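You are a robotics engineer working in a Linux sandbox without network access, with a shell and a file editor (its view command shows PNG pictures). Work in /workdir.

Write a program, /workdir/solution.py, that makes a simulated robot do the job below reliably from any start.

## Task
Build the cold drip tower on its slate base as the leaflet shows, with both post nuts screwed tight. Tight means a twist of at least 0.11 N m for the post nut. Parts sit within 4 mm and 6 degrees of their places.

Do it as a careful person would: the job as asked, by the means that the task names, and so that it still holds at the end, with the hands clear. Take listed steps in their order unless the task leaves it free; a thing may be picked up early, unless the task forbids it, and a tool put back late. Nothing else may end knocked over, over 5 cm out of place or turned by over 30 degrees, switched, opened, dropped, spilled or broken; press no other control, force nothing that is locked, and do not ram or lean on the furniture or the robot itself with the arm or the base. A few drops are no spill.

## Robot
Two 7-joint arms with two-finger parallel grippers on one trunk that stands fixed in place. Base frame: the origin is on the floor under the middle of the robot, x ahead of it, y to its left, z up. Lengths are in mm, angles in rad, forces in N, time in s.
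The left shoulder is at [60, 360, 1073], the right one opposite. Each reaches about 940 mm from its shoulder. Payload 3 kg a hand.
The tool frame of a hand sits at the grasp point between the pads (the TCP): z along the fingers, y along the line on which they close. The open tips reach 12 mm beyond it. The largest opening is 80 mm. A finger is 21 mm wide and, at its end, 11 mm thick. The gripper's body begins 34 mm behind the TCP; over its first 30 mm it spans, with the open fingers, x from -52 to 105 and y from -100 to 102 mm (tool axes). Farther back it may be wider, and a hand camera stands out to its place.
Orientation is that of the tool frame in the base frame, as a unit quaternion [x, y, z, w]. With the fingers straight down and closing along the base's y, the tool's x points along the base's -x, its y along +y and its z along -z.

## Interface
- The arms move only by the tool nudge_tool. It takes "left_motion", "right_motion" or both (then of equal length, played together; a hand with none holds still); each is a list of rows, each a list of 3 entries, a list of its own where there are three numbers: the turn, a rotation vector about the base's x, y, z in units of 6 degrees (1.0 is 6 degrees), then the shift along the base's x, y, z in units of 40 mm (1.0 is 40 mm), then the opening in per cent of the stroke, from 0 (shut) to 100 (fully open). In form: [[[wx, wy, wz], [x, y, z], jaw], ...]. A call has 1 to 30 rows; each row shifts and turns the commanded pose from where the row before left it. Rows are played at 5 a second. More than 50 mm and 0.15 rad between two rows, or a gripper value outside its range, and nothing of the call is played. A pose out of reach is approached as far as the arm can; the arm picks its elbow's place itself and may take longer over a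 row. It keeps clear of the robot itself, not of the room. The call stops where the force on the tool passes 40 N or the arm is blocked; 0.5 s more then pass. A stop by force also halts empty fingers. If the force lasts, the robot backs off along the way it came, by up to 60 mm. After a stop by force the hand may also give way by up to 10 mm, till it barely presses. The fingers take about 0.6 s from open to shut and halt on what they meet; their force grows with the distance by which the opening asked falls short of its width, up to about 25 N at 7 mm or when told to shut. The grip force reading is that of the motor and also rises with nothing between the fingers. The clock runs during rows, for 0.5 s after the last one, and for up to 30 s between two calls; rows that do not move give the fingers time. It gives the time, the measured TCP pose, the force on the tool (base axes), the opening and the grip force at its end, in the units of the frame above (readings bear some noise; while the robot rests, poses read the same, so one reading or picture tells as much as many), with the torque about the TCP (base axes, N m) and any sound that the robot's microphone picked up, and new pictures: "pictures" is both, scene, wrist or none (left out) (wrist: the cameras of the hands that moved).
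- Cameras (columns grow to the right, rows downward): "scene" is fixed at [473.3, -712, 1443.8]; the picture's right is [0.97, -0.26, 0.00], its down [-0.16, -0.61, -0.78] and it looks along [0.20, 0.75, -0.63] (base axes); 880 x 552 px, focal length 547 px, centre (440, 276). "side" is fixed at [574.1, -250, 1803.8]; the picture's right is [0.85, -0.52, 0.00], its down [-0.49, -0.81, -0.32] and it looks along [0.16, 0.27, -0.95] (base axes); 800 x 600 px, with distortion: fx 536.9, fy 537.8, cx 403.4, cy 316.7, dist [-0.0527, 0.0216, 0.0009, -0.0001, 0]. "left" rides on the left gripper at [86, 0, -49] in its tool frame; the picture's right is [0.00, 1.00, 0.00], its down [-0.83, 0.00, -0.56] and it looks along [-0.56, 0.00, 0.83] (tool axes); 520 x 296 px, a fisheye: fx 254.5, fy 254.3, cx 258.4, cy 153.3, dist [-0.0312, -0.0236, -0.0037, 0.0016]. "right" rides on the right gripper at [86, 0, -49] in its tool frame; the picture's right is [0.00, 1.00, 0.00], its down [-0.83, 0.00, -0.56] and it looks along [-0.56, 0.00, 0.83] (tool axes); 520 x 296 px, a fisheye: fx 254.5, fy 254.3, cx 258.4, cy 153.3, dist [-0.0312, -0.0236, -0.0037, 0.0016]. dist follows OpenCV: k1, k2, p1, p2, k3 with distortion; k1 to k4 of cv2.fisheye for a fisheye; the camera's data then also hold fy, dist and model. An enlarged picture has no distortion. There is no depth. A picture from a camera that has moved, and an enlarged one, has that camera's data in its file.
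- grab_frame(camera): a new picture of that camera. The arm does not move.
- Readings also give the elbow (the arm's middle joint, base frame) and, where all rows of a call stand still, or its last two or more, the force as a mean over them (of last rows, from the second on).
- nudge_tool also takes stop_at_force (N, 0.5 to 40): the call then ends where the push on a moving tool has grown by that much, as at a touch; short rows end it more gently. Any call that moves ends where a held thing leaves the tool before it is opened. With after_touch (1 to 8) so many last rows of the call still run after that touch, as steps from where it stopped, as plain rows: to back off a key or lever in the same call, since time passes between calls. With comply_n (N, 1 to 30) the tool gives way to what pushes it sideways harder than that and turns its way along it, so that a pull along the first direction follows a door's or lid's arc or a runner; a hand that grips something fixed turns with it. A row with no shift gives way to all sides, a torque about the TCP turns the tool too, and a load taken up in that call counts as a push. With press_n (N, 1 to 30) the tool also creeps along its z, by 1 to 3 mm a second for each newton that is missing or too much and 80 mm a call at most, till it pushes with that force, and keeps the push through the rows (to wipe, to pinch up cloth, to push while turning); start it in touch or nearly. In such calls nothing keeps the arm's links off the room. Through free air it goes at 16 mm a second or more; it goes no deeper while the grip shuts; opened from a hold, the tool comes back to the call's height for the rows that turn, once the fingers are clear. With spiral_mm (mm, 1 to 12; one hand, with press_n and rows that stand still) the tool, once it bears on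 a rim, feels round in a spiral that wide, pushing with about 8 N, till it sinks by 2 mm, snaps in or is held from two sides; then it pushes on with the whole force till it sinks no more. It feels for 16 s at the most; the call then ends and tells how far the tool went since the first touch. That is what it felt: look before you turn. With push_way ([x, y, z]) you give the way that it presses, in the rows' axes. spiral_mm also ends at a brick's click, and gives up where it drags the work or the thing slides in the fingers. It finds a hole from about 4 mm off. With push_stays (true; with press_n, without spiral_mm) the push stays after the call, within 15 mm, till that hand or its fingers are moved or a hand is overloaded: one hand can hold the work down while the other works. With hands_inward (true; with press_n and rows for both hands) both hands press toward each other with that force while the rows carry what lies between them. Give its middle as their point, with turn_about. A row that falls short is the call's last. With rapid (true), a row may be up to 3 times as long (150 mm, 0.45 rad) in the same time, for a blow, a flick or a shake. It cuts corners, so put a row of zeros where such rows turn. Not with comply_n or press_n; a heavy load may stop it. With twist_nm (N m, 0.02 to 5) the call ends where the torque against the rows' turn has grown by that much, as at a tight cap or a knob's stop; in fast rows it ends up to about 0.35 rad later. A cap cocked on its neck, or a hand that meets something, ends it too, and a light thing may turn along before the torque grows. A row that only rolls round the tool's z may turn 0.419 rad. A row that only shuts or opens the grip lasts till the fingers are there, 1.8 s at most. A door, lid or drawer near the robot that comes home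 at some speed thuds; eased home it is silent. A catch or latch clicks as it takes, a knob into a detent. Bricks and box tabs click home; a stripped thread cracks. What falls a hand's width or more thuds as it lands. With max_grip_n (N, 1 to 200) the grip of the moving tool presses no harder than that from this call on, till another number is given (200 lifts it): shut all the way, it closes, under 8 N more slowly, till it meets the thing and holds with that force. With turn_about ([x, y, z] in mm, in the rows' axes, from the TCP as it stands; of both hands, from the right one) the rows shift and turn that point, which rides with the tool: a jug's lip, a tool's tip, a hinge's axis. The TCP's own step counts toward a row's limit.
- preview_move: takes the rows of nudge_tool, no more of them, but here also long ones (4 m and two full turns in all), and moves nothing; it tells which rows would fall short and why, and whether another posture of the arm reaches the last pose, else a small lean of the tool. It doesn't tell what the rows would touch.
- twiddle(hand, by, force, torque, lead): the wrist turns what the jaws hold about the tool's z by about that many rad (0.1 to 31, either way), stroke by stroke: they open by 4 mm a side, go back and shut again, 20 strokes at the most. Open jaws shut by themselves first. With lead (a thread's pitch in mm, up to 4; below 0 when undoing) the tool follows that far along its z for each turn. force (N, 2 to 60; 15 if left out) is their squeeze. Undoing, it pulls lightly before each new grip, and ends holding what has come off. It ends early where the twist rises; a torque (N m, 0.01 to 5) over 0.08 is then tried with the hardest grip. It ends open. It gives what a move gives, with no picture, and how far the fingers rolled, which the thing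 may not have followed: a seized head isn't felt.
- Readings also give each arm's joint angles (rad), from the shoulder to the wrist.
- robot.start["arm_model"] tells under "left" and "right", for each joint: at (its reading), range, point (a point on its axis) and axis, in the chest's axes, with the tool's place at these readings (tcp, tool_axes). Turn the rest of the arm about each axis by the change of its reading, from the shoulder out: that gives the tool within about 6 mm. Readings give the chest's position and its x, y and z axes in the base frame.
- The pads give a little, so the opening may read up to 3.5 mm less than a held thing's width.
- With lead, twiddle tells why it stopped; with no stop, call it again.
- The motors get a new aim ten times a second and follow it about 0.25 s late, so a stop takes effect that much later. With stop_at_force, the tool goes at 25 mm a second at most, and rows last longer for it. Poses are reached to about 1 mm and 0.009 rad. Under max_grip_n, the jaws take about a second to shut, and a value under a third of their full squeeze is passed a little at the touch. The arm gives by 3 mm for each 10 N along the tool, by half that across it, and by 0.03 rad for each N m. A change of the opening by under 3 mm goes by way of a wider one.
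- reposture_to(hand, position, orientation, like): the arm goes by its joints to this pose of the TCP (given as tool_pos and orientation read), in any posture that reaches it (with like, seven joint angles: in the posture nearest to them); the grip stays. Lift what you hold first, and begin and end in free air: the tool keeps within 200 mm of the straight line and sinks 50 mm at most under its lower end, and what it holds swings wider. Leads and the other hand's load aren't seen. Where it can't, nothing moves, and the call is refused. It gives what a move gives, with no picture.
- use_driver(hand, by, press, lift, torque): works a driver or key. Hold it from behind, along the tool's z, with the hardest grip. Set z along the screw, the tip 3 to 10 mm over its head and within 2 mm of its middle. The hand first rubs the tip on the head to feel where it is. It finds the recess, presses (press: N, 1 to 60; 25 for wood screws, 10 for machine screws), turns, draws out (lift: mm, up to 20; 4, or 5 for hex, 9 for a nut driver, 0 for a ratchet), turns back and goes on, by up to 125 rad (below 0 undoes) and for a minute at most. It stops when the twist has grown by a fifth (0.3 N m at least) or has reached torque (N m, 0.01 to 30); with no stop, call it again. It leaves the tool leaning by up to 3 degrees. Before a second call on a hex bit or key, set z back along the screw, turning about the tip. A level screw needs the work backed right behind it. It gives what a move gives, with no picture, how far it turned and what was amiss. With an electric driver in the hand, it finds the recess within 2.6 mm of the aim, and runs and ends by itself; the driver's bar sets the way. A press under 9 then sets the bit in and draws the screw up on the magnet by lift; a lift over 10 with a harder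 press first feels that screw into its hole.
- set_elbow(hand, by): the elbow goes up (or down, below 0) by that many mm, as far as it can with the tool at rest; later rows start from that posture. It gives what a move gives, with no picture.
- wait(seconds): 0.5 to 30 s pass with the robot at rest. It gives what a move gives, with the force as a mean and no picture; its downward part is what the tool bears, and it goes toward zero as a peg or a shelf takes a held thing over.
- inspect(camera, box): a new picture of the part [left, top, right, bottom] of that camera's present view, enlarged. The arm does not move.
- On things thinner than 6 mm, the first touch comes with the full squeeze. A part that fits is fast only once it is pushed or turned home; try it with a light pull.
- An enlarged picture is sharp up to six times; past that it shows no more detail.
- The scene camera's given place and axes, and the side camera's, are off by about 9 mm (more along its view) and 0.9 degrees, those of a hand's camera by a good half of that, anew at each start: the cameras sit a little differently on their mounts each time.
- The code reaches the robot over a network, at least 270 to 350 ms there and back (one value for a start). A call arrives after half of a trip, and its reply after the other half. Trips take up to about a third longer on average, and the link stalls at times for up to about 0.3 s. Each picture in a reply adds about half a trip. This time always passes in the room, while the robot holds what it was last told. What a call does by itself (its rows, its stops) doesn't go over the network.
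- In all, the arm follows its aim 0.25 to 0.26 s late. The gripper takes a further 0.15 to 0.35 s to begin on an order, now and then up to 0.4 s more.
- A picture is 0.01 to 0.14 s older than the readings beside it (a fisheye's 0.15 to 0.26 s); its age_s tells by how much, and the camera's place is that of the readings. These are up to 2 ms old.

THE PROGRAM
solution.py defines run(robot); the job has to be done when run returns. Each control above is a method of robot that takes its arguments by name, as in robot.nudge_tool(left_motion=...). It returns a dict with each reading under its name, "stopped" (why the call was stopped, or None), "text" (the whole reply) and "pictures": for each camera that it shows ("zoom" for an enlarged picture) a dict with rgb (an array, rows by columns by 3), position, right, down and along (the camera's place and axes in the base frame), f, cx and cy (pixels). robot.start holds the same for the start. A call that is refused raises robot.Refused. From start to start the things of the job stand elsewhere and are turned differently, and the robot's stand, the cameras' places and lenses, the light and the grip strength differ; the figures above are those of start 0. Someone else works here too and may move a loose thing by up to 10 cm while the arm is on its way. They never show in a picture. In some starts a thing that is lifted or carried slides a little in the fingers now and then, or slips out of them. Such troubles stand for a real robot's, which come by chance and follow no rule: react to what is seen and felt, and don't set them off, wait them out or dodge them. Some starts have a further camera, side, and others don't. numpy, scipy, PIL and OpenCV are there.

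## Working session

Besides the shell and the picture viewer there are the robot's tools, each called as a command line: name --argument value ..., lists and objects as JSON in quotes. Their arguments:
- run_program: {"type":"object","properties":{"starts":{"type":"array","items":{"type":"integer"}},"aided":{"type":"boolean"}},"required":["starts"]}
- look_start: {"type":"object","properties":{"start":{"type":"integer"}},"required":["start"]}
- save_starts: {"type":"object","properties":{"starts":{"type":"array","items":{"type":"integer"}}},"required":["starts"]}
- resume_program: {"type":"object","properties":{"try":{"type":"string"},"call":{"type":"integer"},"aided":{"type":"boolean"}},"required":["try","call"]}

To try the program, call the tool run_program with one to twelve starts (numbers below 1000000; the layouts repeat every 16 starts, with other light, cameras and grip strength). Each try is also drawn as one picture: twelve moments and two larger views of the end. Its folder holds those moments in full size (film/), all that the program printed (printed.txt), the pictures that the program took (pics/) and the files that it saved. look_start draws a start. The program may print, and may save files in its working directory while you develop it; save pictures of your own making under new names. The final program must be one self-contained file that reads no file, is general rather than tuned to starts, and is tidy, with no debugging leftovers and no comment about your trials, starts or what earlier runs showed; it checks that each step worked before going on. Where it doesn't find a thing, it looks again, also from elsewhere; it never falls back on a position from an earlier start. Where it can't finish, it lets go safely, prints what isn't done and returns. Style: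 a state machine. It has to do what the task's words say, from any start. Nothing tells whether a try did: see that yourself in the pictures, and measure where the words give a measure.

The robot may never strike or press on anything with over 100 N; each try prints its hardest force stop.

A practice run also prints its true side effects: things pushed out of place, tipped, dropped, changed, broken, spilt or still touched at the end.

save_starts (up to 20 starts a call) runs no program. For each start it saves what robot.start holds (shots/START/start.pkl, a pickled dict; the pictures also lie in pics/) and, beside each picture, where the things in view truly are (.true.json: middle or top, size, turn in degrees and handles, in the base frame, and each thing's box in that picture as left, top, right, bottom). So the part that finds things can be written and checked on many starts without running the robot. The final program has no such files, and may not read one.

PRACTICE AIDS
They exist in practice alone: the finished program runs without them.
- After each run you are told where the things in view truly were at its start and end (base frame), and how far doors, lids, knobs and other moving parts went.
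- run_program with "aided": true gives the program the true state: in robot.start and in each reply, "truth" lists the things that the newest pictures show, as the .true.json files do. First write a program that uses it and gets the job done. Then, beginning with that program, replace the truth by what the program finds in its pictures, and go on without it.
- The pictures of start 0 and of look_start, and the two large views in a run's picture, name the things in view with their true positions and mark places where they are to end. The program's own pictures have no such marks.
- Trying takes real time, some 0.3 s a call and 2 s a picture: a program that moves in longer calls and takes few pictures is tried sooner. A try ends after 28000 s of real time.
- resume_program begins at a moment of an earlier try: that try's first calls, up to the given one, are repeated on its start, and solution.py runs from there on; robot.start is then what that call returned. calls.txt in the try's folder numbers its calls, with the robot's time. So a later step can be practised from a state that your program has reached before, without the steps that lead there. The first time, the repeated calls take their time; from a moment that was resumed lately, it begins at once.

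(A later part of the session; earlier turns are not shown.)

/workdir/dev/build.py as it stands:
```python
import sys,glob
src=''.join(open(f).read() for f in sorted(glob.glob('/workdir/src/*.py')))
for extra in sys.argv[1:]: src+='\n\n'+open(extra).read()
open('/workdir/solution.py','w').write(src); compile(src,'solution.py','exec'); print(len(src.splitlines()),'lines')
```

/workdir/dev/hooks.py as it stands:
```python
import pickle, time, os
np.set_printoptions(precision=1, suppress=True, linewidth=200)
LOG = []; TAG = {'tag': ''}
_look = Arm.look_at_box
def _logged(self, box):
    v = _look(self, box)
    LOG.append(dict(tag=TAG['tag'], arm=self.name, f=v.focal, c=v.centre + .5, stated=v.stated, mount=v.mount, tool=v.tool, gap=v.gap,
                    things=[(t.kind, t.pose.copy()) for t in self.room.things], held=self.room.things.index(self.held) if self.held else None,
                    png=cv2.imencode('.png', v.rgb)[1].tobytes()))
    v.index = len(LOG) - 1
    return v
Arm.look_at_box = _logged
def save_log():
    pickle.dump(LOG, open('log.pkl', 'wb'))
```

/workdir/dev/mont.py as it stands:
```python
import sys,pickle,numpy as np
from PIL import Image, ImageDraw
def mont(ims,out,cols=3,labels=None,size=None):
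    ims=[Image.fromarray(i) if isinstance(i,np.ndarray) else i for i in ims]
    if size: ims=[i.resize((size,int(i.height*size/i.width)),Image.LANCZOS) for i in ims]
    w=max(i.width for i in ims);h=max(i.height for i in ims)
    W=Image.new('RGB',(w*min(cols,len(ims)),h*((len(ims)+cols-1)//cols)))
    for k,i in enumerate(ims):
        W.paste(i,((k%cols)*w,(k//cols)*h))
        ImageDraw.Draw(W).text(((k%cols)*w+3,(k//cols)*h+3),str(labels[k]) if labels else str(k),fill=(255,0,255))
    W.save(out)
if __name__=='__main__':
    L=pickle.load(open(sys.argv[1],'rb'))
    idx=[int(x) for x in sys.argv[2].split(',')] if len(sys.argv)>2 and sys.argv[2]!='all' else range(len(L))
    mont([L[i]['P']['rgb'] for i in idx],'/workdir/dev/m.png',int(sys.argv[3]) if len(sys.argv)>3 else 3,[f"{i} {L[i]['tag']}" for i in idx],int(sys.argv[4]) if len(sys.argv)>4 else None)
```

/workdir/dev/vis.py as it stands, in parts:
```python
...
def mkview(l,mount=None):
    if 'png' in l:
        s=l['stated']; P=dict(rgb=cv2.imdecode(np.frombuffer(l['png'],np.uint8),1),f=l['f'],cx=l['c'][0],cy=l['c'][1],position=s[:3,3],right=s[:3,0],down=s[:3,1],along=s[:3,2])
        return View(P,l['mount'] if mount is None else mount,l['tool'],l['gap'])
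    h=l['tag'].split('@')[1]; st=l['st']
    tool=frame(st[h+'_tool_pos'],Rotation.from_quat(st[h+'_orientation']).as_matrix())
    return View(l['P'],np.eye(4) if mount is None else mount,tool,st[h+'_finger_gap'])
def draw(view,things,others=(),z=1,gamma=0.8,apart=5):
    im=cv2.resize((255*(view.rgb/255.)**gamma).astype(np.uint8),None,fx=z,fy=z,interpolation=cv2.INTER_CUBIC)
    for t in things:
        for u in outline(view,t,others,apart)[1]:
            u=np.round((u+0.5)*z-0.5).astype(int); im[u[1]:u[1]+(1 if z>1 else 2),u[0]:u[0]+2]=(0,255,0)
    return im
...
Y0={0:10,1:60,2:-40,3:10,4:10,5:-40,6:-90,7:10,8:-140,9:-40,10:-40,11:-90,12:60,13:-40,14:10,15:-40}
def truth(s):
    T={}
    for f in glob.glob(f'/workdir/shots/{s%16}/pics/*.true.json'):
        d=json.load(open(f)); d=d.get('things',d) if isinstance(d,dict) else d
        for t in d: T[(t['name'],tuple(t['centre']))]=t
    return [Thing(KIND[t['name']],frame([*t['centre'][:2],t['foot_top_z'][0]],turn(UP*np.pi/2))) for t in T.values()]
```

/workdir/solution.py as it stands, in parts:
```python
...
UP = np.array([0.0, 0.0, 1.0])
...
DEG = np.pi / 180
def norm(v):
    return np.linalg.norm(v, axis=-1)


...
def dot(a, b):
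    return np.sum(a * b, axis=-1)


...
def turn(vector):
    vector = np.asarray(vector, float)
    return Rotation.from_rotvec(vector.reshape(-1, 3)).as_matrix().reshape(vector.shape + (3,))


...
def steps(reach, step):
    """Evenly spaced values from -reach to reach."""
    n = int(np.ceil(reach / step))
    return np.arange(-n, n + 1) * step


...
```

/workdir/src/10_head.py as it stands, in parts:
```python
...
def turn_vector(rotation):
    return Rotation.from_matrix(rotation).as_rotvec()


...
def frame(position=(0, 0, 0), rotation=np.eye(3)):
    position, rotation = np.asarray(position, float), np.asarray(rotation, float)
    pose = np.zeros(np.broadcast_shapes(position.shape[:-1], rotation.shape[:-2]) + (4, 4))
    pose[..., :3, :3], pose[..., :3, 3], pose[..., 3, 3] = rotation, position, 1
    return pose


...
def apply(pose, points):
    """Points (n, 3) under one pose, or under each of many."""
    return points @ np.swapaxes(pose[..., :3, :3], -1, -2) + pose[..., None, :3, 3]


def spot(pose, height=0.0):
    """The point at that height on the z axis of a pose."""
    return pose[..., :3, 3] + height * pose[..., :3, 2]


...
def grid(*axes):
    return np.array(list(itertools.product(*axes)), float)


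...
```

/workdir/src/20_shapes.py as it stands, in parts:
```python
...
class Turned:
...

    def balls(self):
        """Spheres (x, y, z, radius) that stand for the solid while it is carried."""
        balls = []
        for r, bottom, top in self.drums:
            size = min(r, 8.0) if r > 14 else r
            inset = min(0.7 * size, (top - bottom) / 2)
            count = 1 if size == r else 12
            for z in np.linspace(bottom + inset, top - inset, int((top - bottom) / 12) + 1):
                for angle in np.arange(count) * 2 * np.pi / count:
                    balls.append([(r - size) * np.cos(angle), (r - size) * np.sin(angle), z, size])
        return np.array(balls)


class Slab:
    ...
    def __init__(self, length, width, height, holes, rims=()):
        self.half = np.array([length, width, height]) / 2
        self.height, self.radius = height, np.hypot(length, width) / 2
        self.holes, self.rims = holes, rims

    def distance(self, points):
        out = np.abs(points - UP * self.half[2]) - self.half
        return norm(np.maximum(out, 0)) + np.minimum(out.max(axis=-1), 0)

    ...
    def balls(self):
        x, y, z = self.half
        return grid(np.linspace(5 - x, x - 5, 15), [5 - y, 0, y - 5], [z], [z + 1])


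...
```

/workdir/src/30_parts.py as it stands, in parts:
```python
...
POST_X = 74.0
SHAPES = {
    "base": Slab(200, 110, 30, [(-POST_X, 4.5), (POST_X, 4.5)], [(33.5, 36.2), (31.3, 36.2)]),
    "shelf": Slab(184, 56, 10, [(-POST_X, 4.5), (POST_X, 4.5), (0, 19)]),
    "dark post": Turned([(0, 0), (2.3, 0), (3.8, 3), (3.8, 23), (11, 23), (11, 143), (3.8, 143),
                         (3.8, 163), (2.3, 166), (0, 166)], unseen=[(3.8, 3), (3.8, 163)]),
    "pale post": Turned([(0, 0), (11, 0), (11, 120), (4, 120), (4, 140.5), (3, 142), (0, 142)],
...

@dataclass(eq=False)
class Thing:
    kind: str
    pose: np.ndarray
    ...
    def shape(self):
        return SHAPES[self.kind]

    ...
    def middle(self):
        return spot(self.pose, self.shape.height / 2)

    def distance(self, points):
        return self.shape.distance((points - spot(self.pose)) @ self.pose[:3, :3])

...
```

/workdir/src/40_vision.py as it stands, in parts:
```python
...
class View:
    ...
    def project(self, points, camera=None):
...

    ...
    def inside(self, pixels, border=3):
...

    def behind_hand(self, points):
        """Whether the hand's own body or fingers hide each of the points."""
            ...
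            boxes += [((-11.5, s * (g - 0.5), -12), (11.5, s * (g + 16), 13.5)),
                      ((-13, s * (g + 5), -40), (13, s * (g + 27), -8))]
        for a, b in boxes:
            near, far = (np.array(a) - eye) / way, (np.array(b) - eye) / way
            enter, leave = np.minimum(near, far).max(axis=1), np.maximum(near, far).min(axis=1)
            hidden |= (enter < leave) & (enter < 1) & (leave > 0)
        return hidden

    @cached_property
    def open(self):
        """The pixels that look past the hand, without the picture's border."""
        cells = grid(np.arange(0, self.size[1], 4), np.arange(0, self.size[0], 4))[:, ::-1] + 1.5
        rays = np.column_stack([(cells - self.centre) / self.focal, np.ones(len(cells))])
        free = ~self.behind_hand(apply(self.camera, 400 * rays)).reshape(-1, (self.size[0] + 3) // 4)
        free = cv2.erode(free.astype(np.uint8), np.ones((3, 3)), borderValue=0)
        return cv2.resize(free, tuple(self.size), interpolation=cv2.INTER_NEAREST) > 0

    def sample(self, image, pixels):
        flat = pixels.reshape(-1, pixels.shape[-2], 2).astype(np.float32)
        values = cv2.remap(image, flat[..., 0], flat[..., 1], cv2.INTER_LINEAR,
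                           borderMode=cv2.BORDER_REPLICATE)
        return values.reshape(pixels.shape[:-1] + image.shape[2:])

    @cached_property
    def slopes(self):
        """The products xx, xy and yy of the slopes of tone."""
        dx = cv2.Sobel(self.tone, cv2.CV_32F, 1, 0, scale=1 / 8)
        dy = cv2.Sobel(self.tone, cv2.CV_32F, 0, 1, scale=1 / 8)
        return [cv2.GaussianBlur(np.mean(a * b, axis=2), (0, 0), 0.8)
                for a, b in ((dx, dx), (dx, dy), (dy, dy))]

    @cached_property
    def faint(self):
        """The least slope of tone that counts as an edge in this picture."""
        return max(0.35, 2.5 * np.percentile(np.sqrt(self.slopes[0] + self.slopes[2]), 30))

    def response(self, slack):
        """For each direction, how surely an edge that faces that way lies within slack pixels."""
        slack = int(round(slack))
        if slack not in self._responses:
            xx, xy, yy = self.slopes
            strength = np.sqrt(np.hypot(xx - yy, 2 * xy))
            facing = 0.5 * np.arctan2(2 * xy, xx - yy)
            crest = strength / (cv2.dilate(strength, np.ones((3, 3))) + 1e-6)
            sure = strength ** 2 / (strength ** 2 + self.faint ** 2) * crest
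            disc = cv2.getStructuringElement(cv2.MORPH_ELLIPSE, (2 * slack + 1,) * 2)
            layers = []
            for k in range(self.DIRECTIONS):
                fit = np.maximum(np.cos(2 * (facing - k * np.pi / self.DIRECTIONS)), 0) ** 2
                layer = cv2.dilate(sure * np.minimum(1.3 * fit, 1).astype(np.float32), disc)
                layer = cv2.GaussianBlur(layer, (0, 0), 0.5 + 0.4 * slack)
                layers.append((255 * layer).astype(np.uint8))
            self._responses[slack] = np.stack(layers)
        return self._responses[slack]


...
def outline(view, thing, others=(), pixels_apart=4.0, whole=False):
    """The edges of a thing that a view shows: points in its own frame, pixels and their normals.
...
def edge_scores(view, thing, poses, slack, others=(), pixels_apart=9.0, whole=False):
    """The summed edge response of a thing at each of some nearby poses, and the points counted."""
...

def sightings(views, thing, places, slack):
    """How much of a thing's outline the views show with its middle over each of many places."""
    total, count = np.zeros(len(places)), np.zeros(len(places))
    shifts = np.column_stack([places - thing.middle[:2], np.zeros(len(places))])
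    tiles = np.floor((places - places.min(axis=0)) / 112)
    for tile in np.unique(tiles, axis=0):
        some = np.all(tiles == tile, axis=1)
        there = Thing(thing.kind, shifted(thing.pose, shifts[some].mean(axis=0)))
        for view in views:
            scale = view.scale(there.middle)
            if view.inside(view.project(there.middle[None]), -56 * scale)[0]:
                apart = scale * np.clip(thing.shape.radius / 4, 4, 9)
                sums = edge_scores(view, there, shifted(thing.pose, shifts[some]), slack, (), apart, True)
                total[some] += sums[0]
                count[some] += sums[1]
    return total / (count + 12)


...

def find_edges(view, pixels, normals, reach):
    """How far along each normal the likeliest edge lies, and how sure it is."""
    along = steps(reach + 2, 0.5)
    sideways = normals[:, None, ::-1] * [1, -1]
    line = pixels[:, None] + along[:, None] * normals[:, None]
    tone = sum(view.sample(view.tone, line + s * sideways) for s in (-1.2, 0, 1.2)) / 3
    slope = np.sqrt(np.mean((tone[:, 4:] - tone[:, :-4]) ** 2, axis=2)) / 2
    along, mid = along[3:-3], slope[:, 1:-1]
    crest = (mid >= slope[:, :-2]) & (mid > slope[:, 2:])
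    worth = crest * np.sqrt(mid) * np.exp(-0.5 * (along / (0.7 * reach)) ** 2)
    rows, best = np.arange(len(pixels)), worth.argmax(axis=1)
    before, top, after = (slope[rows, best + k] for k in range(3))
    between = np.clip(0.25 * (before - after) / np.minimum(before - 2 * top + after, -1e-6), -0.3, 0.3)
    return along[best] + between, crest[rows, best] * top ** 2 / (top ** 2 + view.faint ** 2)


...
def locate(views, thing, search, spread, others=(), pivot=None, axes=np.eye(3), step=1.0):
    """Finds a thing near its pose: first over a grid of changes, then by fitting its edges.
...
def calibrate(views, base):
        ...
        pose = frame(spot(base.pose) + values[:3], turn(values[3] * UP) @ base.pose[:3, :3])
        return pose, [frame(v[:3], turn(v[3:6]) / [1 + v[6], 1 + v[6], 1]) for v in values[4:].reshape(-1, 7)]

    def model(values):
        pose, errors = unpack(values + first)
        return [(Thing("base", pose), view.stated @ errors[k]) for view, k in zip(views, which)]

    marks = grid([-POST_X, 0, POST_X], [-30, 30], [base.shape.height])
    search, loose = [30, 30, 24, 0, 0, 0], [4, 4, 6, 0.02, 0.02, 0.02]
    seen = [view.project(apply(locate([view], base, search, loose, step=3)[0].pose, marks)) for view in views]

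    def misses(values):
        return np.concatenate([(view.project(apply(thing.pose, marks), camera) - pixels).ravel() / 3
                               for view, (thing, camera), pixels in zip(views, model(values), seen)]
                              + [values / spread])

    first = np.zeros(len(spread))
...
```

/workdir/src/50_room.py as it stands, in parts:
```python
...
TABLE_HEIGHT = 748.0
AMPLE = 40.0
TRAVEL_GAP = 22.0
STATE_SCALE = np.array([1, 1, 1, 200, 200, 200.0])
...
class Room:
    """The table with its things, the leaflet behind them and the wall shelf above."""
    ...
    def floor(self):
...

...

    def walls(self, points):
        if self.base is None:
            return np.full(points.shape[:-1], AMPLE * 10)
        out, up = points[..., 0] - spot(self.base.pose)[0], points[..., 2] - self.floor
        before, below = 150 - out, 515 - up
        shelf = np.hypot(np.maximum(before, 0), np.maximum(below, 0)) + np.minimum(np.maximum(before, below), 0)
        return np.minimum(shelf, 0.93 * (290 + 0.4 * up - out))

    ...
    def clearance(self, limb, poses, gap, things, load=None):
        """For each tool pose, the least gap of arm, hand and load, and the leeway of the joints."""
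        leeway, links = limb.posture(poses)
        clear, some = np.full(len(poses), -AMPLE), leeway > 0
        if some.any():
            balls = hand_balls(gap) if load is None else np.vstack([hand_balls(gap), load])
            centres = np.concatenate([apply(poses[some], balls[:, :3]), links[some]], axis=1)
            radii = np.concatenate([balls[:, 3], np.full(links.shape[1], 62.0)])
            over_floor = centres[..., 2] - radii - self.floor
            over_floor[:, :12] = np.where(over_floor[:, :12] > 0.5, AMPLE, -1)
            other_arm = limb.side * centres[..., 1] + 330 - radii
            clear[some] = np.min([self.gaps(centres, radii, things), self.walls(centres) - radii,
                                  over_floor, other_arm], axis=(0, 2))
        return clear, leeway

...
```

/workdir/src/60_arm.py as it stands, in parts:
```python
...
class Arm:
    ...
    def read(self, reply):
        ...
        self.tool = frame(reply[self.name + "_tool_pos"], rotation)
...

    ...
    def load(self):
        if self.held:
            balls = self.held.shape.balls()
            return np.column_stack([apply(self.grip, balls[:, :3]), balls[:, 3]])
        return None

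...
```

```bash
cd /workdir; cat > dev/t_col.py <<'EOF'
exec(open('/workdir/dev/vis.py').read())
def white(v,base):
    pts=spot(base.pose)+grid(np.arange(-135,270,12),np.arange(-380,381,12),[0])
    px=v.project(pts); ok=v.inside(px,6); ok[ok]=~v.behind_hand(pts[ok])
    if ok.sum()<30: return None
    c=np.log(v.sample(v.rgb,px[ok][None])[0]+4.); b=c.min(1)
    return np.median(c[b>=np.percentile(b,60)],0)
def tint(v,t,w):
    pts=apply(t.pose,t.shape.balls()[:,:3]); px=v.project(pts)
    if not v.inside(px,4).all() or v.behind_hand(pts).any(): return None
    c=np.median(np.log(v.sample(v.rgb,px[None])[0]+4.),0)-w
    return np.array([c.mean(),c[0]-c[1],c[2]-c[1]])
import collections
R=collections.defaultdict(list)
for s in range(16):
    L,bp=pickle.load(open(f'dev/surv{s}.pkl','rb')); base=Thing('base',bp)
    V=[mkview(l) for l in L if l['tag']=='survey']; W=[white(v,base) for v in V]
    T=truth(s)+[Thing('ring',frame([710,Y0[s]+d,748])) for d in(-165,165)]+[Thing('post stand',frame([825,Y0[s]+d,748])) for d in(-325,325)]
    for t in T:
        c=[tint(v,t,w) for v,w in zip(V,W) if w is not None]; c=[x for x in c if x is not None]
        if c: R[t.kind].append(np.median(c,0))
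        else: print('unseen',s,t.kind,spot(t.pose))
for k,v in R.items():
    v=np.array(v); print(f'{k:10s}',np.median(v,0),v.std(0),v.min(0),v.max(0))
EOF
python3 dev/t_col.py
```

```text
unseen 6 shelf [ 825. -215.  758.]
unseen 11 shelf [ 825. -215.  758.]
dark post  [-1.32  0.37 -0.32] [0.12 0.04 0.07] [-1.53  0.26 -0.64] [-1.02  0.42 -0.28]
pale post  [-0.32  0.1  -0.23] [0.09 0.02 0.02] [-0.51  0.07 -0.27] [-0.16  0.14 -0.18]
shelf      [-0.99  0.34 -0.26] [0.04 0.02 0.02] [-1.08  0.31 -0.3 ] [-0.87  0.38 -0.23]
carafe     [-0.77  0.27 -0.3 ] [0.1  0.06 0.06] [-1.06  0.22 -0.39] [-0.7   0.44 -0.19]
funnel     [-0.07  0.01 -0.01] [0.05 0.01 0.01] [-0.18 -0.01 -0.03] [-0.    0.01  0.  ]
glass      [-0.3  -0.    0.03] [0.26 0.1  0.1 ] [-1.24 -0.01 -0.35] [-0.07  0.37  0.06]
basket     [-0.83  0.03 -0.01] [0.54 0.08 0.05] [-1.95 -0.01 -0.17] [-0.44  0.3   0.04]
spreader   [-0.68  0.48 -0.44] [0.45 0.07 0.05] [-1.43  0.32 -0.52] [-0.09  0.55 -0.34]
tank       [-0.72 -0.34  0.32] [0.12 0.05 0.06] [-0.89 -0.39  0.14] [-0.51 -0.2   0.38]
lid        [-1.02  0.3  -0.21] [0.07 0.02 0.03] [-1.13  0.27 -0.27] [-0.89  0.35 -0.15]
needle     [-0.65  0.22 -0.54] [0.1  0.02 0.08] [-0.82  0.21 -0.63] [-0.53  0.27 -0.39]
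nut        [-1.25  0.01  0.06] [0.16 0.04 0.06] [-1.62 -0.01 -0.14] [-0.91  0.18  0.1 ]
ring       [-0.82  0.07 -0.11] [0.17 0.14 0.16] [-1.12 -0.36 -0.2 ] [-0.37  0.13  0.35]
post stand [-0.68  0.2  -0.3 ] [0.1  0.02 0.02] [-0.87  0.14 -0.33] [-0.53  0.23 -0.23]
```

```bash
cd /workdir; cat > dev/t_x.py <<'EOF'
exec(open('/workdir/dev/vis.py').read())
for s in range(16):
    T={}
    for f in glob.glob(f'/workdir/shots/{s%16}/pics/*.true.json'):
        d=json.load(open(f)); d=d.get('things',d) if isinstance(d,dict) else d
        for t in d: T[(t['name'],tuple(t['centre']))]=t
    for t in T.values():
        if t['tilt']>1 or (t['foot_top_z'][0] not in(748,758)) or abs(t['centre'][1]-Y0[s])>365: print(s,t['name'],t['centre'],t['centre'][1]-Y0[s],t['tilt'],t['foot_top_z'])
def rect(v,z,y0):
    X,Y=np.meshgrid(np.arange(480,980,.7),np.arange(y0+450,y0-450,-.7)); px=v.project(np.stack([X,Y,0*X+z],-1))
    return cv2.remap(v.rgb,px[...,0].astype('f4'),px[...,1].astype('f4'),cv2.INTER_LINEAR), v.inside(px)
ims=[]
for s in(4,7):
    L,bp=pickle.load(open(f'dev/surv{s}.pkl','rb')); out=None
    for l in [L[i] for i in(4,5,10,11,6,7,8,9,2,3,0,1)]:
        im,ok=rect(mkview(l),748,Y0[s])
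        if out is None: out=im
        out[ok]=im[ok]
    for x in range(500,980,50): out[:,int((x-480)/.7)][::6]=(0,255,0)
    for y in(-380,380): out[int((450-y)/.7)][::6]=(0,255,0)
    ims.append(out)
mont(ims,'dev/m.png',2)
EOF
python3 dev/t_x.py
```

```text
0 post nut [870.0, 404.0, 750.0] 394.0 0 [740.0, 760.0]
2 post nut [653.0, 336.0, 758.0] 376.0 0 [748.0, 768.0]
4 coffee basket [831.0, 402.0, 769.0] 392.0 22 [736.0, 802.0]
5 post nut [831.0, -418.0, 758.0] -378.0 0 [748.0, 768.0]
6 amber carafe [582.0, 282.0, 787.0] 372.0 0 [748.0, 826.0]
7 post nut [605.0, 409.0, 753.0] 399.0 84 [734.0, 771.0]
10 copper spreader [884.0, -416.0, 759.0] -376.0 0 [748.0, 770.0]
11 blue water tank [632.0, -463.0, 793.0] -373.0 0 [748.0, 838.0]
11 post nut [849.0, 305.0, 750.0] 395.0 0 [740.0, 760.0]
13 carafe funnel [648.0, 328.0, 756.0] 368.0 0 [748.0, 765.0]
13 brew glass [912.0, 329.0, 783.0] 369.0 0 [748.0, 818.0]
15 post nut [648.0, 351.0, 751.0] 391.0 6 [739.0, 762.0]
```

View /workdir/dev/m.png

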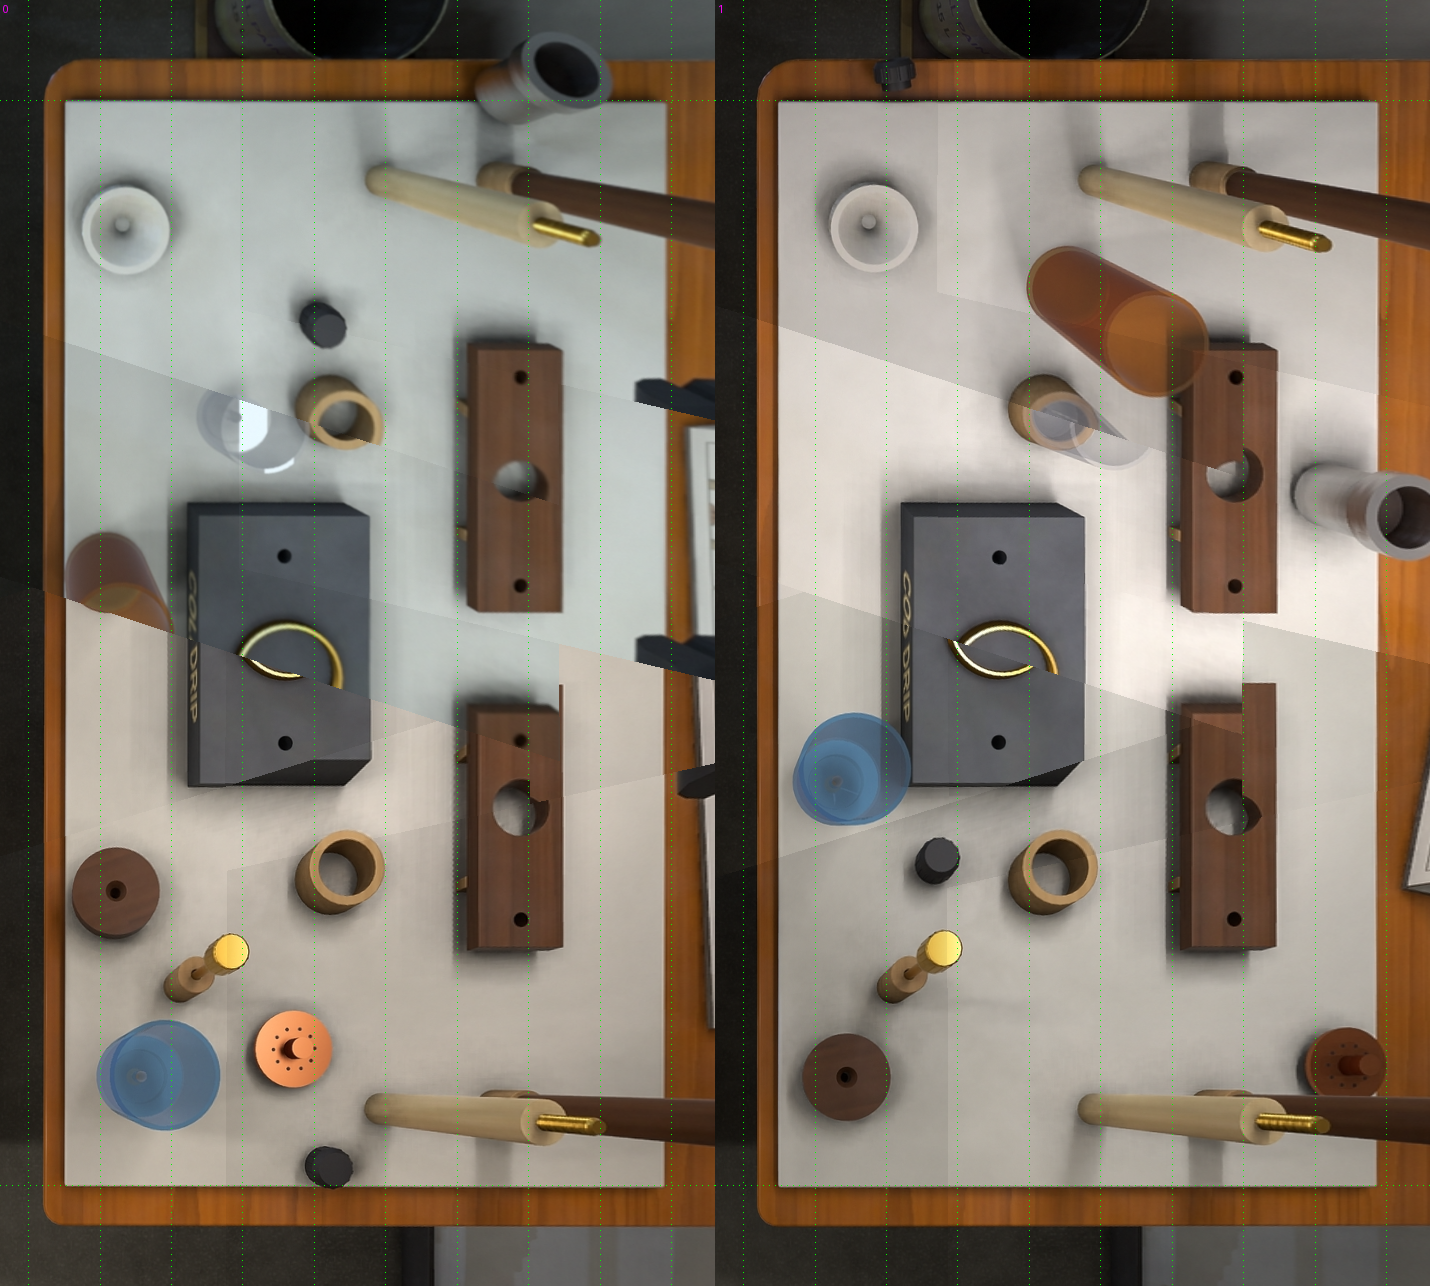

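```bash
cd /workdir
python3 - <<'EOF'
p='src/40_vision.py'; s=open(p).read()
s=s.replace("[30, 30, 24, 0, 0, 0]","[30, 30, 33, 0, 0, 0]")
old=s[s.index('def sightings('):s.index('def find_edges(')]
s=s.replace(old,'')
s=s.replace('''    def response(self, slack):''','''    @cached_property
    def tints(self):
        """For each pixel its lightness, redness and blueness, as logarithms against the pale mat."""
        colour = np.log(cv2.GaussianBlur(self.rgb, (0, 0), 1.5).astype(np.float32) + 4)
        some = colour[::4, ::4].reshape(-1, 3)
        colour -= np.median(some[some.min(axis=1) >= np.percentile(some.min(axis=1), 75)], axis=0)
        return colour @ np.array([[1 / 3, 1, 0], [1 / 3, -1, -1], [1 / 3, 0, 1]], np.float32)

    def likeness(self, kind, points):
        """How much the colour at each of many points is that of a kind, and whether it is shown."""
        pixels = np.clip(self.project(points) + 0.5, 0, self.size - 1).astype(int)
        shown = self.open[pixels[..., 1], pixels[..., 0]]
        if kind not in TINTS:
            return shown * 1.0, shown
        *tint, lightness_spread = TINTS[kind]
        miss = (self.tints[pixels[..., 1], pixels[..., 0]] - tint) / [lightness_spread, 0.11, 0.11]
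        return shown / (1 + (dot(miss, miss) / 4) ** 2), shown

    def response(self, slack):''')
open(p,'w').write(s)
p='src/30_parts.py'; s=open(p).read()
s=s.replace('''

@dataclass(eq=False)''','''
# Lightness, redness and blueness against the mat, and how much the lightness may vary.
TINTS = {
    "dark post": (-1.3, 0.37, -0.3, 0.35), "pale post": (-0.35, 0.1, -0.23, 0.3),
    "shelf": (-1.0, 0.34, -0.26, 0.3), "carafe": (-0.75, 0.28, -0.3, 0.4),
    "funnel": (-0.1, 0.0, 0.0, 0.2), "basket": (-0.7, 0.0, 0.0, 0.5),
    "spreader": (-0.7, 0.48, -0.44, 0.7), "nut": (-1.3, 0.0, 0.05, 0.4),
    "tank": (-0.7, -0.33, 0.31, 0.45), "lid": (-1.05, 0.3, -0.21, 0.3),
    "needle": (-0.55, 0.22, -0.5, 0.55), "ring": (-0.55, 0.2, -0.3, 0.4),
}


@dataclass(eq=False)''')
open(p,'w').write(s)
p='src/20_shapes.py'; s=open(p).read()
s=s.replace('''    def balls(self):
        """Spheres (x, y, z, radius) that stand''','''    @cached_property
    def marks(self):
        """A few points of the solid at which to judge its colour."""
        marks = np.array([[r * np.cos(k * 2.4), r * np.sin(k * 2.4), z] for k, (r, z) in enumerate(
            self._body()[np.linspace(0, len(self._body()) - 1, 14).astype(int)])])
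        return marks

    def _body(self):
        cells = np.argwhere(self.solid)[:, ::-1] * self.CELL
        return np.repeat(cells, np.maximum(cells[:, 0].astype(int), 1), axis=0)

    def depth(self, up):
        """How far the solid reaches below its middle when up, in its own frame, points upward."""
        return np.max(self.outline[:, 0] * np.hypot(up[0], up[1]) - (self.outline[:, 1] - self.height / 2) * up[2])

    def leans(self):
        """The angles from upright at which the solid can rest on a table."""
        hull = cv2.convexHull(np.vstack([self.outline, self.outline * [-1, 1]]).astype(np.float32))[:, 0]
        sides = np.roll(hull, -1, axis=0) - hull
        return np.unique(np.abs(np.arctan2(sides[:, 1], sides[:, 0]))[norm(sides) > 9.5].round(2))

    @cached_property
    def balls(self):
        """Spheres (x, y, z, radius) that stand''')
s=s.replace('''    def balls(self):
        x, y, z = self.half
        return grid(np.linspace(5 - x, x - 5, 15), [5 - y, 0, y - 5], [z], [z + 1])''','''    def depth(self, up):
        return self.half @ np.abs(up)

    def leans(self):
        return [0.0]''')
s=s.replace('''        self.holes, self.rims = holes, rims
''','''        self.holes, self.rims = holes, rims
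        x, y, z = self.half
        self.balls = grid(np.linspace(5 - x, x - 5, 15), [5 - y, 0, y - 5], [z], [z + 1])
        self.marks = grid(np.linspace(8 - x, x - 8, 6), [8 - y, y - 8], [height])
''')
open(p,'w').write(s)
p='src/60_arm.py'; s=open(p).read()
s=s.replace("self.held.shape.balls()","self.held.shape.balls")
open(p,'w').write(s)
p='src/50_room.py'; s=open(p).read()
s=s.replace('''    def walls(self, points):''','''    def beyond_mat(self, points):
        """How far each point lies outside the mat, seen from above; below 0 inside."""
        if self.base is None:
            return np.full(points.shape[:-1], -AMPLE)
        return (np.abs(points[..., :2] - spot(self.base.pose)[:2] - MAT_MIDDLE) - MAT_HALF).max(axis=-1)

    def level(self, points):
        """The height of the mat or the table under each point."""
        return self.floor - MAT_THICKNESS * (self.beyond_mat(points) > 0)

    def ground(self, points):
        """The distance of each point from the mat and the table."""
        up, out = points[..., 2] - self.floor, self.beyond_mat(points) - 1
        return np.minimum(up + MAT_THICKNESS, np.where(out > 0, np.hypot(out, np.maximum(up, 0)), up))

    def places(self, step, border=28):
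        """Points all over the mat and the strip of table round it."""
        return spot(self.base.pose)[:2] + MAT_MIDDLE + grid(*[steps(half + border, step) for half in MAT_HALF])

    def walls(self, points):''')
s=s.replace("over_floor = centres[..., 2] - radii - self.floor","over_floor = self.ground(centres) - radii")
s=s.replace("AMPLE = 40.0\n","MAT_MIDDLE, MAT_HALF, MAT_THICKNESS = np.array([71.0, 0]), np.array([210.0, 380]), 8.0\nAMPLE = 40.0\n")
open(p,'w').write(s)
EOF
cat > src/55_search.py <<'EOF'


# --------------------------------------------------------------------------------------- search

def resting(kind, rotation, places, level):
    """Poses of a kind, turned so, with its middle over places and its lowest point at a level."""
    shape = SHAPES[kind]
    height = np.broadcast_to(level + shape.depth(rotation[2]), places.shape[:-1])
    middles = np.concatenate([places, height[..., None]], axis=-1)
    return frame(middles - rotation[:, 2] * shape.height / 2, rotation)


def attitudes(kind, upright):
    """Rotations in which a kind stands, or else in which it may lean or lie."""
    shape, lengthwise = SHAPES[kind], turn(90 * DEG * UP)
    if isinstance(shape, Slab):
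        return [lengthwise] if upright else list(turn(np.outer(np.arange(0, 180, 4) * DEG, UP)))
    if upright:
        return [lengthwise]
    lever, rotations = max(shape.height / 2, shape.radius / 2), []
    for angle in [20 * DEG] + [angle for angle in shape.leans() if angle > 0.1]:
        count = 1 + int(2 * np.pi * lever * abs(np.sin(angle)) / (3 + lever / 16))
        rotations += [turn(2 * np.pi * k / count * UP) @ turn([0, angle, 0]) for k in range(count)]
    return rotations


def sightings(views, kind, poses, slack):
    """How much of its outline and colour the views show for a kind at many equally turned poses."""
    sums, shape = np.zeros((4, len(poses))), SHAPES[kind]
    tiles = np.floor((spot(poses) - spot(poses).min(axis=0))[:, :2] / 112) @ [1000, 1]
    for tile in np.unique(tiles):
        some = tiles == tile
        there = Thing(kind, poses[some].mean(axis=0))
        for view in views:
            scale = view.scale(there.middle)
            if view.inside(view.project(there.middle[None]), -56 * scale)[0]:
                apart = scale * np.clip(max(shape.radius, shape.height / 3) / 3.5, 4, 10)
                sums[:2, some] += edge_scores(view, there, poses[some], slack, (), apart, True)
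                sums[2:, some] += np.sum(view.likeness(kind, apply(poses[some], shape.marks)), axis=2)
    return sums[0] / (sums[1] + 15) * np.sqrt(sums[2] / (sums[3] + 1))


def overlaps(thing, others):
    """Whether a thing would fill the same space as another that it can't stand in."""
    balls = apply(thing.pose, thing.shape.balls[:, :3])
    return any(np.min(other.distance(balls) - thing.shape.balls[:, 3]) < -7 for other in others
               if STANDS.get(thing.kind) != other.kind and STANDS.get(other.kind) != thing.kind)


def credit(views, thing, share):
    """How well the views bear out a thing of which that share of the outline was found."""
    like, shown = np.sum([view.likeness(thing.kind, apply(thing.pose, thing.shape.marks)) for view in views],
                         axis=(0, 2))
    return share * np.sqrt(like / (shown + 1))


def search(views, kind, room, places, others, upright=True, count=4):
    """The likeliest things of a kind over some places, best first, each with its credit."""
    guesses = []
    for rotation in attitudes(kind, upright):
        poses = resting(kind, rotation, places, room.level(places) + RAISED.get(kind, 0) * upright)
        scores = sightings(views, kind, poses, 2.4 if upright else 3.0)
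        for _ in range(25 if upright else 6):
            best = scores.argmax()
            guesses.append((scores[best], Thing(kind, poses[best])))
            scores[norm(places - places[best]) < 14] = 0
    guesses = [thing for score, thing in sorted(guesses, key=lambda guess: -guess[0])
               if score > 0.15 and not overlaps(thing, others)]
    found = []
    for guess in guesses[:count if upright else 3 * count]:
        showing = [view for view in views if view.inside(view.project(guess.middle[None]), 10)[0]]
        swing = 0.03 if upright else 0.2
        spread = [2, 2, 1 if upright else 4, swing, swing, swing]
        if showing:
            thing, share = locate(showing, guess, [3, 3, 0 if upright else 6, 0, 0, 0], spread, others, step=1.5)
            found.append((thing, credit(showing, thing, share)))
    return sorted(found, key=lambda pair: -pair[1])
EOF
python3 - <<'EOF'
p='/workdir/src/30_parts.py'; s=open(p).read()
s=s.replace('''
# Lightness, redness''','''STANDS = {"dark post": "post stand", "needle": "needle stand", "glass": "ring", "tank": "ring"}
RAISED = {"shelf": 10.0}

# Lightness, redness''')
open(p,'w').write(s)
EOF
cat > dev/t_find.py <<'EOF'
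exec(open('/workdir/dev/vis.py').read())
ORDER=['shelf']*2+['pale post']*2+['dark post']*2+['tank','spreader','carafe','lid','needle','basket','funnel','nut','nut','ring','ring','glass']
for s in map(int,sys.argv[1:]):
    L,bp=pickle.load(open(f'dev/surv{s}.pkl','rb')); room=Room(); room.base=Thing('base',bp); room.things=[room.base]
    V=[mkview(l) for l in L if l['tag']=='survey']; T=truth(s)+[Thing('ring',frame([710,Y0[s]+d,748])) for d in(-165,165)]
    out=[]; t0=time.time()
    for kind in dict.fromkeys(ORDER):
        n=ORDER.count(kind); F=search(V,kind,room,room.places(4),room.things,count=n+2)
        err=[min(norm(f.middle-t.middle) for t in T if t.kind==kind) for f,c in F]
        room.things+=[f for (f,c),e in zip(F[:n],err) if e<8]
        wrong=[c for (f,c),e in zip(F,err) if e>=8]
        out.append(kind[:4]+' '+','.join(('%.0f'%(c*100))+('!' if e>=8 else '(%.0f)'%e if e>2.5 else '') for (f,c),e in zip(F[:n],err))+'/%.0f'%(100*max(wrong+[0])))
    print(s,' '.join(out),'%.0fs'%(time.time()-t0),flush=True)
EOF
export OMP_NUM_THREADS=1; (python3 dev/t_find.py 0 1 2 3 4 5 6 7 > /tmp/a.txt &  python3 dev/t_find.py 8 9 10 11 12 13 14 15 > /tmp/b.txt; wait); cat /tmp/a.txt /tmp/b.txt
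```

```text
0 shel 96,91/49 pale 85,83/46 dark 78,57/42 tank 71/21 spre 63/25 cara 61/19 lid 71/25 need 47/26 bask 76/31 funn 86/29 nut 79,53/31 ring 72,29!/29 glas 64/41 41s
1 shel 92,89/48 pale 89,88/50 dark 73,65/46 tank 71/25 spre 85/30 cara 51/19 lid 75/23 need 44/17 bask 82/36 funn 72/35 nut 83,76/29 ring 69,29!/29 glas 63/41 39s
2 shel 94,93/40 pale 87,86/46 dark 73,68/44 tank 65/23 spre 77/28 cara 57/18 lid 88/25 need 50/33 bask 78/31 funn 72/29 nut 75,73/33 ring 67,66/27 glas 60/39 43s
3 shel 96,92/42 pale 86,80/43 dark 68,62/60 tank 47/20 spre 76/26 cara 59/21 lid 81/25 need 41!/41 bask 69/29 funn 71/25 nut 80,78/31 ring 72,34/33 glas 68/42 42s
4 shel 97,95/40 pale 86,84/50 dark 68,67/58 tank 66/19 spre 71/28 cara 61/21 lid 85/24 need 49/18 bask 30!/30 funn 72/27 nut 85,80/32 ring 69,66/25 glas 71/43 37s
5 shel 94,80/48 pale 89,83/48 dark 81,67/42 tank 61/22 spre 74/23 cara 62/19 lid 82/28 need 49/30 bask 69/32 funn 80/30 nut 80,73/35 ring 70,67/28 glas 53/40 35s
6 shel 94,68/42 pale 84,77/47 dark 67,59/34 tank 64/23 spre 87/20 cara 52/20 lid 80/22 need 46/32 bask 74/29 funn 76/27 nut 82,59/33 ring 64,56/25 glas 55/41 39s
7 shel 96,95/45 pale 91,87/47 dark 79,60/43 tank 77/24 spre 74/37 cara 54/19 lid 88/27 need 47/27 bask 76/32 funn 78/33 nut 83,32(7)/31 ring 71,50/33 glas 79/43 35s
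8 shel 95,94/39 pale 87,81/54 dark 74,64/61 tank 48/16 spre 73/24 cara 56/15 lid 85/21 need 45/31 bask 69/34 funn 75/32 nut 81,74/29 ring 69,42/33 glas 75/40 44s
9 shel 95,91/44 pale 92,83/48 dark 80,74/46 tank 76/24 spre 74/25 cara 63/17 lid 82/0 need 48/26 bask 75/29 funn 81/31 nut 84,68/29 ring 48,26!/26 glas 80/37 42s
10 shel 93,87/45 pale 84,82/45 dark 74,73/46 tank 72/24 spre 73/44 cara 58/20 lid 80/23 need 45/33 bask 73/43 funn 81/31 nut 87,86/37 ring 67,27!/27 glas 75/39 41s
11 shel 94,90/43 pale 85,82/46 dark 72,71/37 tank 60/22 spre 83/27 cara 55/21 lid 85/26 need 54/25 bask 59/26 funn 70/23 nut 88,62/29 ring 69,64/27 glas 57/40 38s
12 shel 87(5),68/50 pale 88,80(3)/61 dark 74,64(5)/51 tank 61/22 spre 61/32 cara 53(3)/22 lid 62/26 need 49/38 bask 65!/65 funn 90/38 nut 62(4),59/29 ring 60(4),50/25 glas 38!/38 35s
13 shel 95,94/43 pale 90,87/43 dark 75,74/40 tank 72/18 spre 67/24 cara 59/18 lid 80/25 need 48/22 bask 73/32 funn 75/24 nut 85,82/35 ring 69,67/30 glas 64/39 34s
14 shel 96,84/40 pale 87,83/44 dark 74,64/40 tank 75/19 spre 75/28 cara 60/22 lid 86/25 need 43!/43 bask 73/49 funn 76/25 nut 83,67/29 ring 67,61/15 glas 61/42 34s
15 shel 95,90/43 pale 83,83/46 dark 78,66/38 tank 64/18 spre 69/22 cara 57/14 lid 83/22 need 47/22 bask 77/33 funn 79/35 nut 76,73/33 ring 64,42/27 glas 79/38 34s
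```

```bash
cd /workdir; cat > dev/t_x.py <<'EOF'
exec(open('/workdir/dev/vis.py').read())
s=12
L,bp=pickle.load(open(f'dev/surv{s}.pkl','rb')); T=truth(s)+[Thing('base',bp)]
print(turn_vector(L[0]['mount'][:3,:3])/DEG)
ims=[draw(mkview(L[i]),T,T,apart=7) for i in(0,1,2,3,4,5,12,13)]
mont(ims,'dev/m.png',4,None,480)
EOF
python3 dev/t_x.py
```

```text
[-0.25 -1.55  0.21]
```

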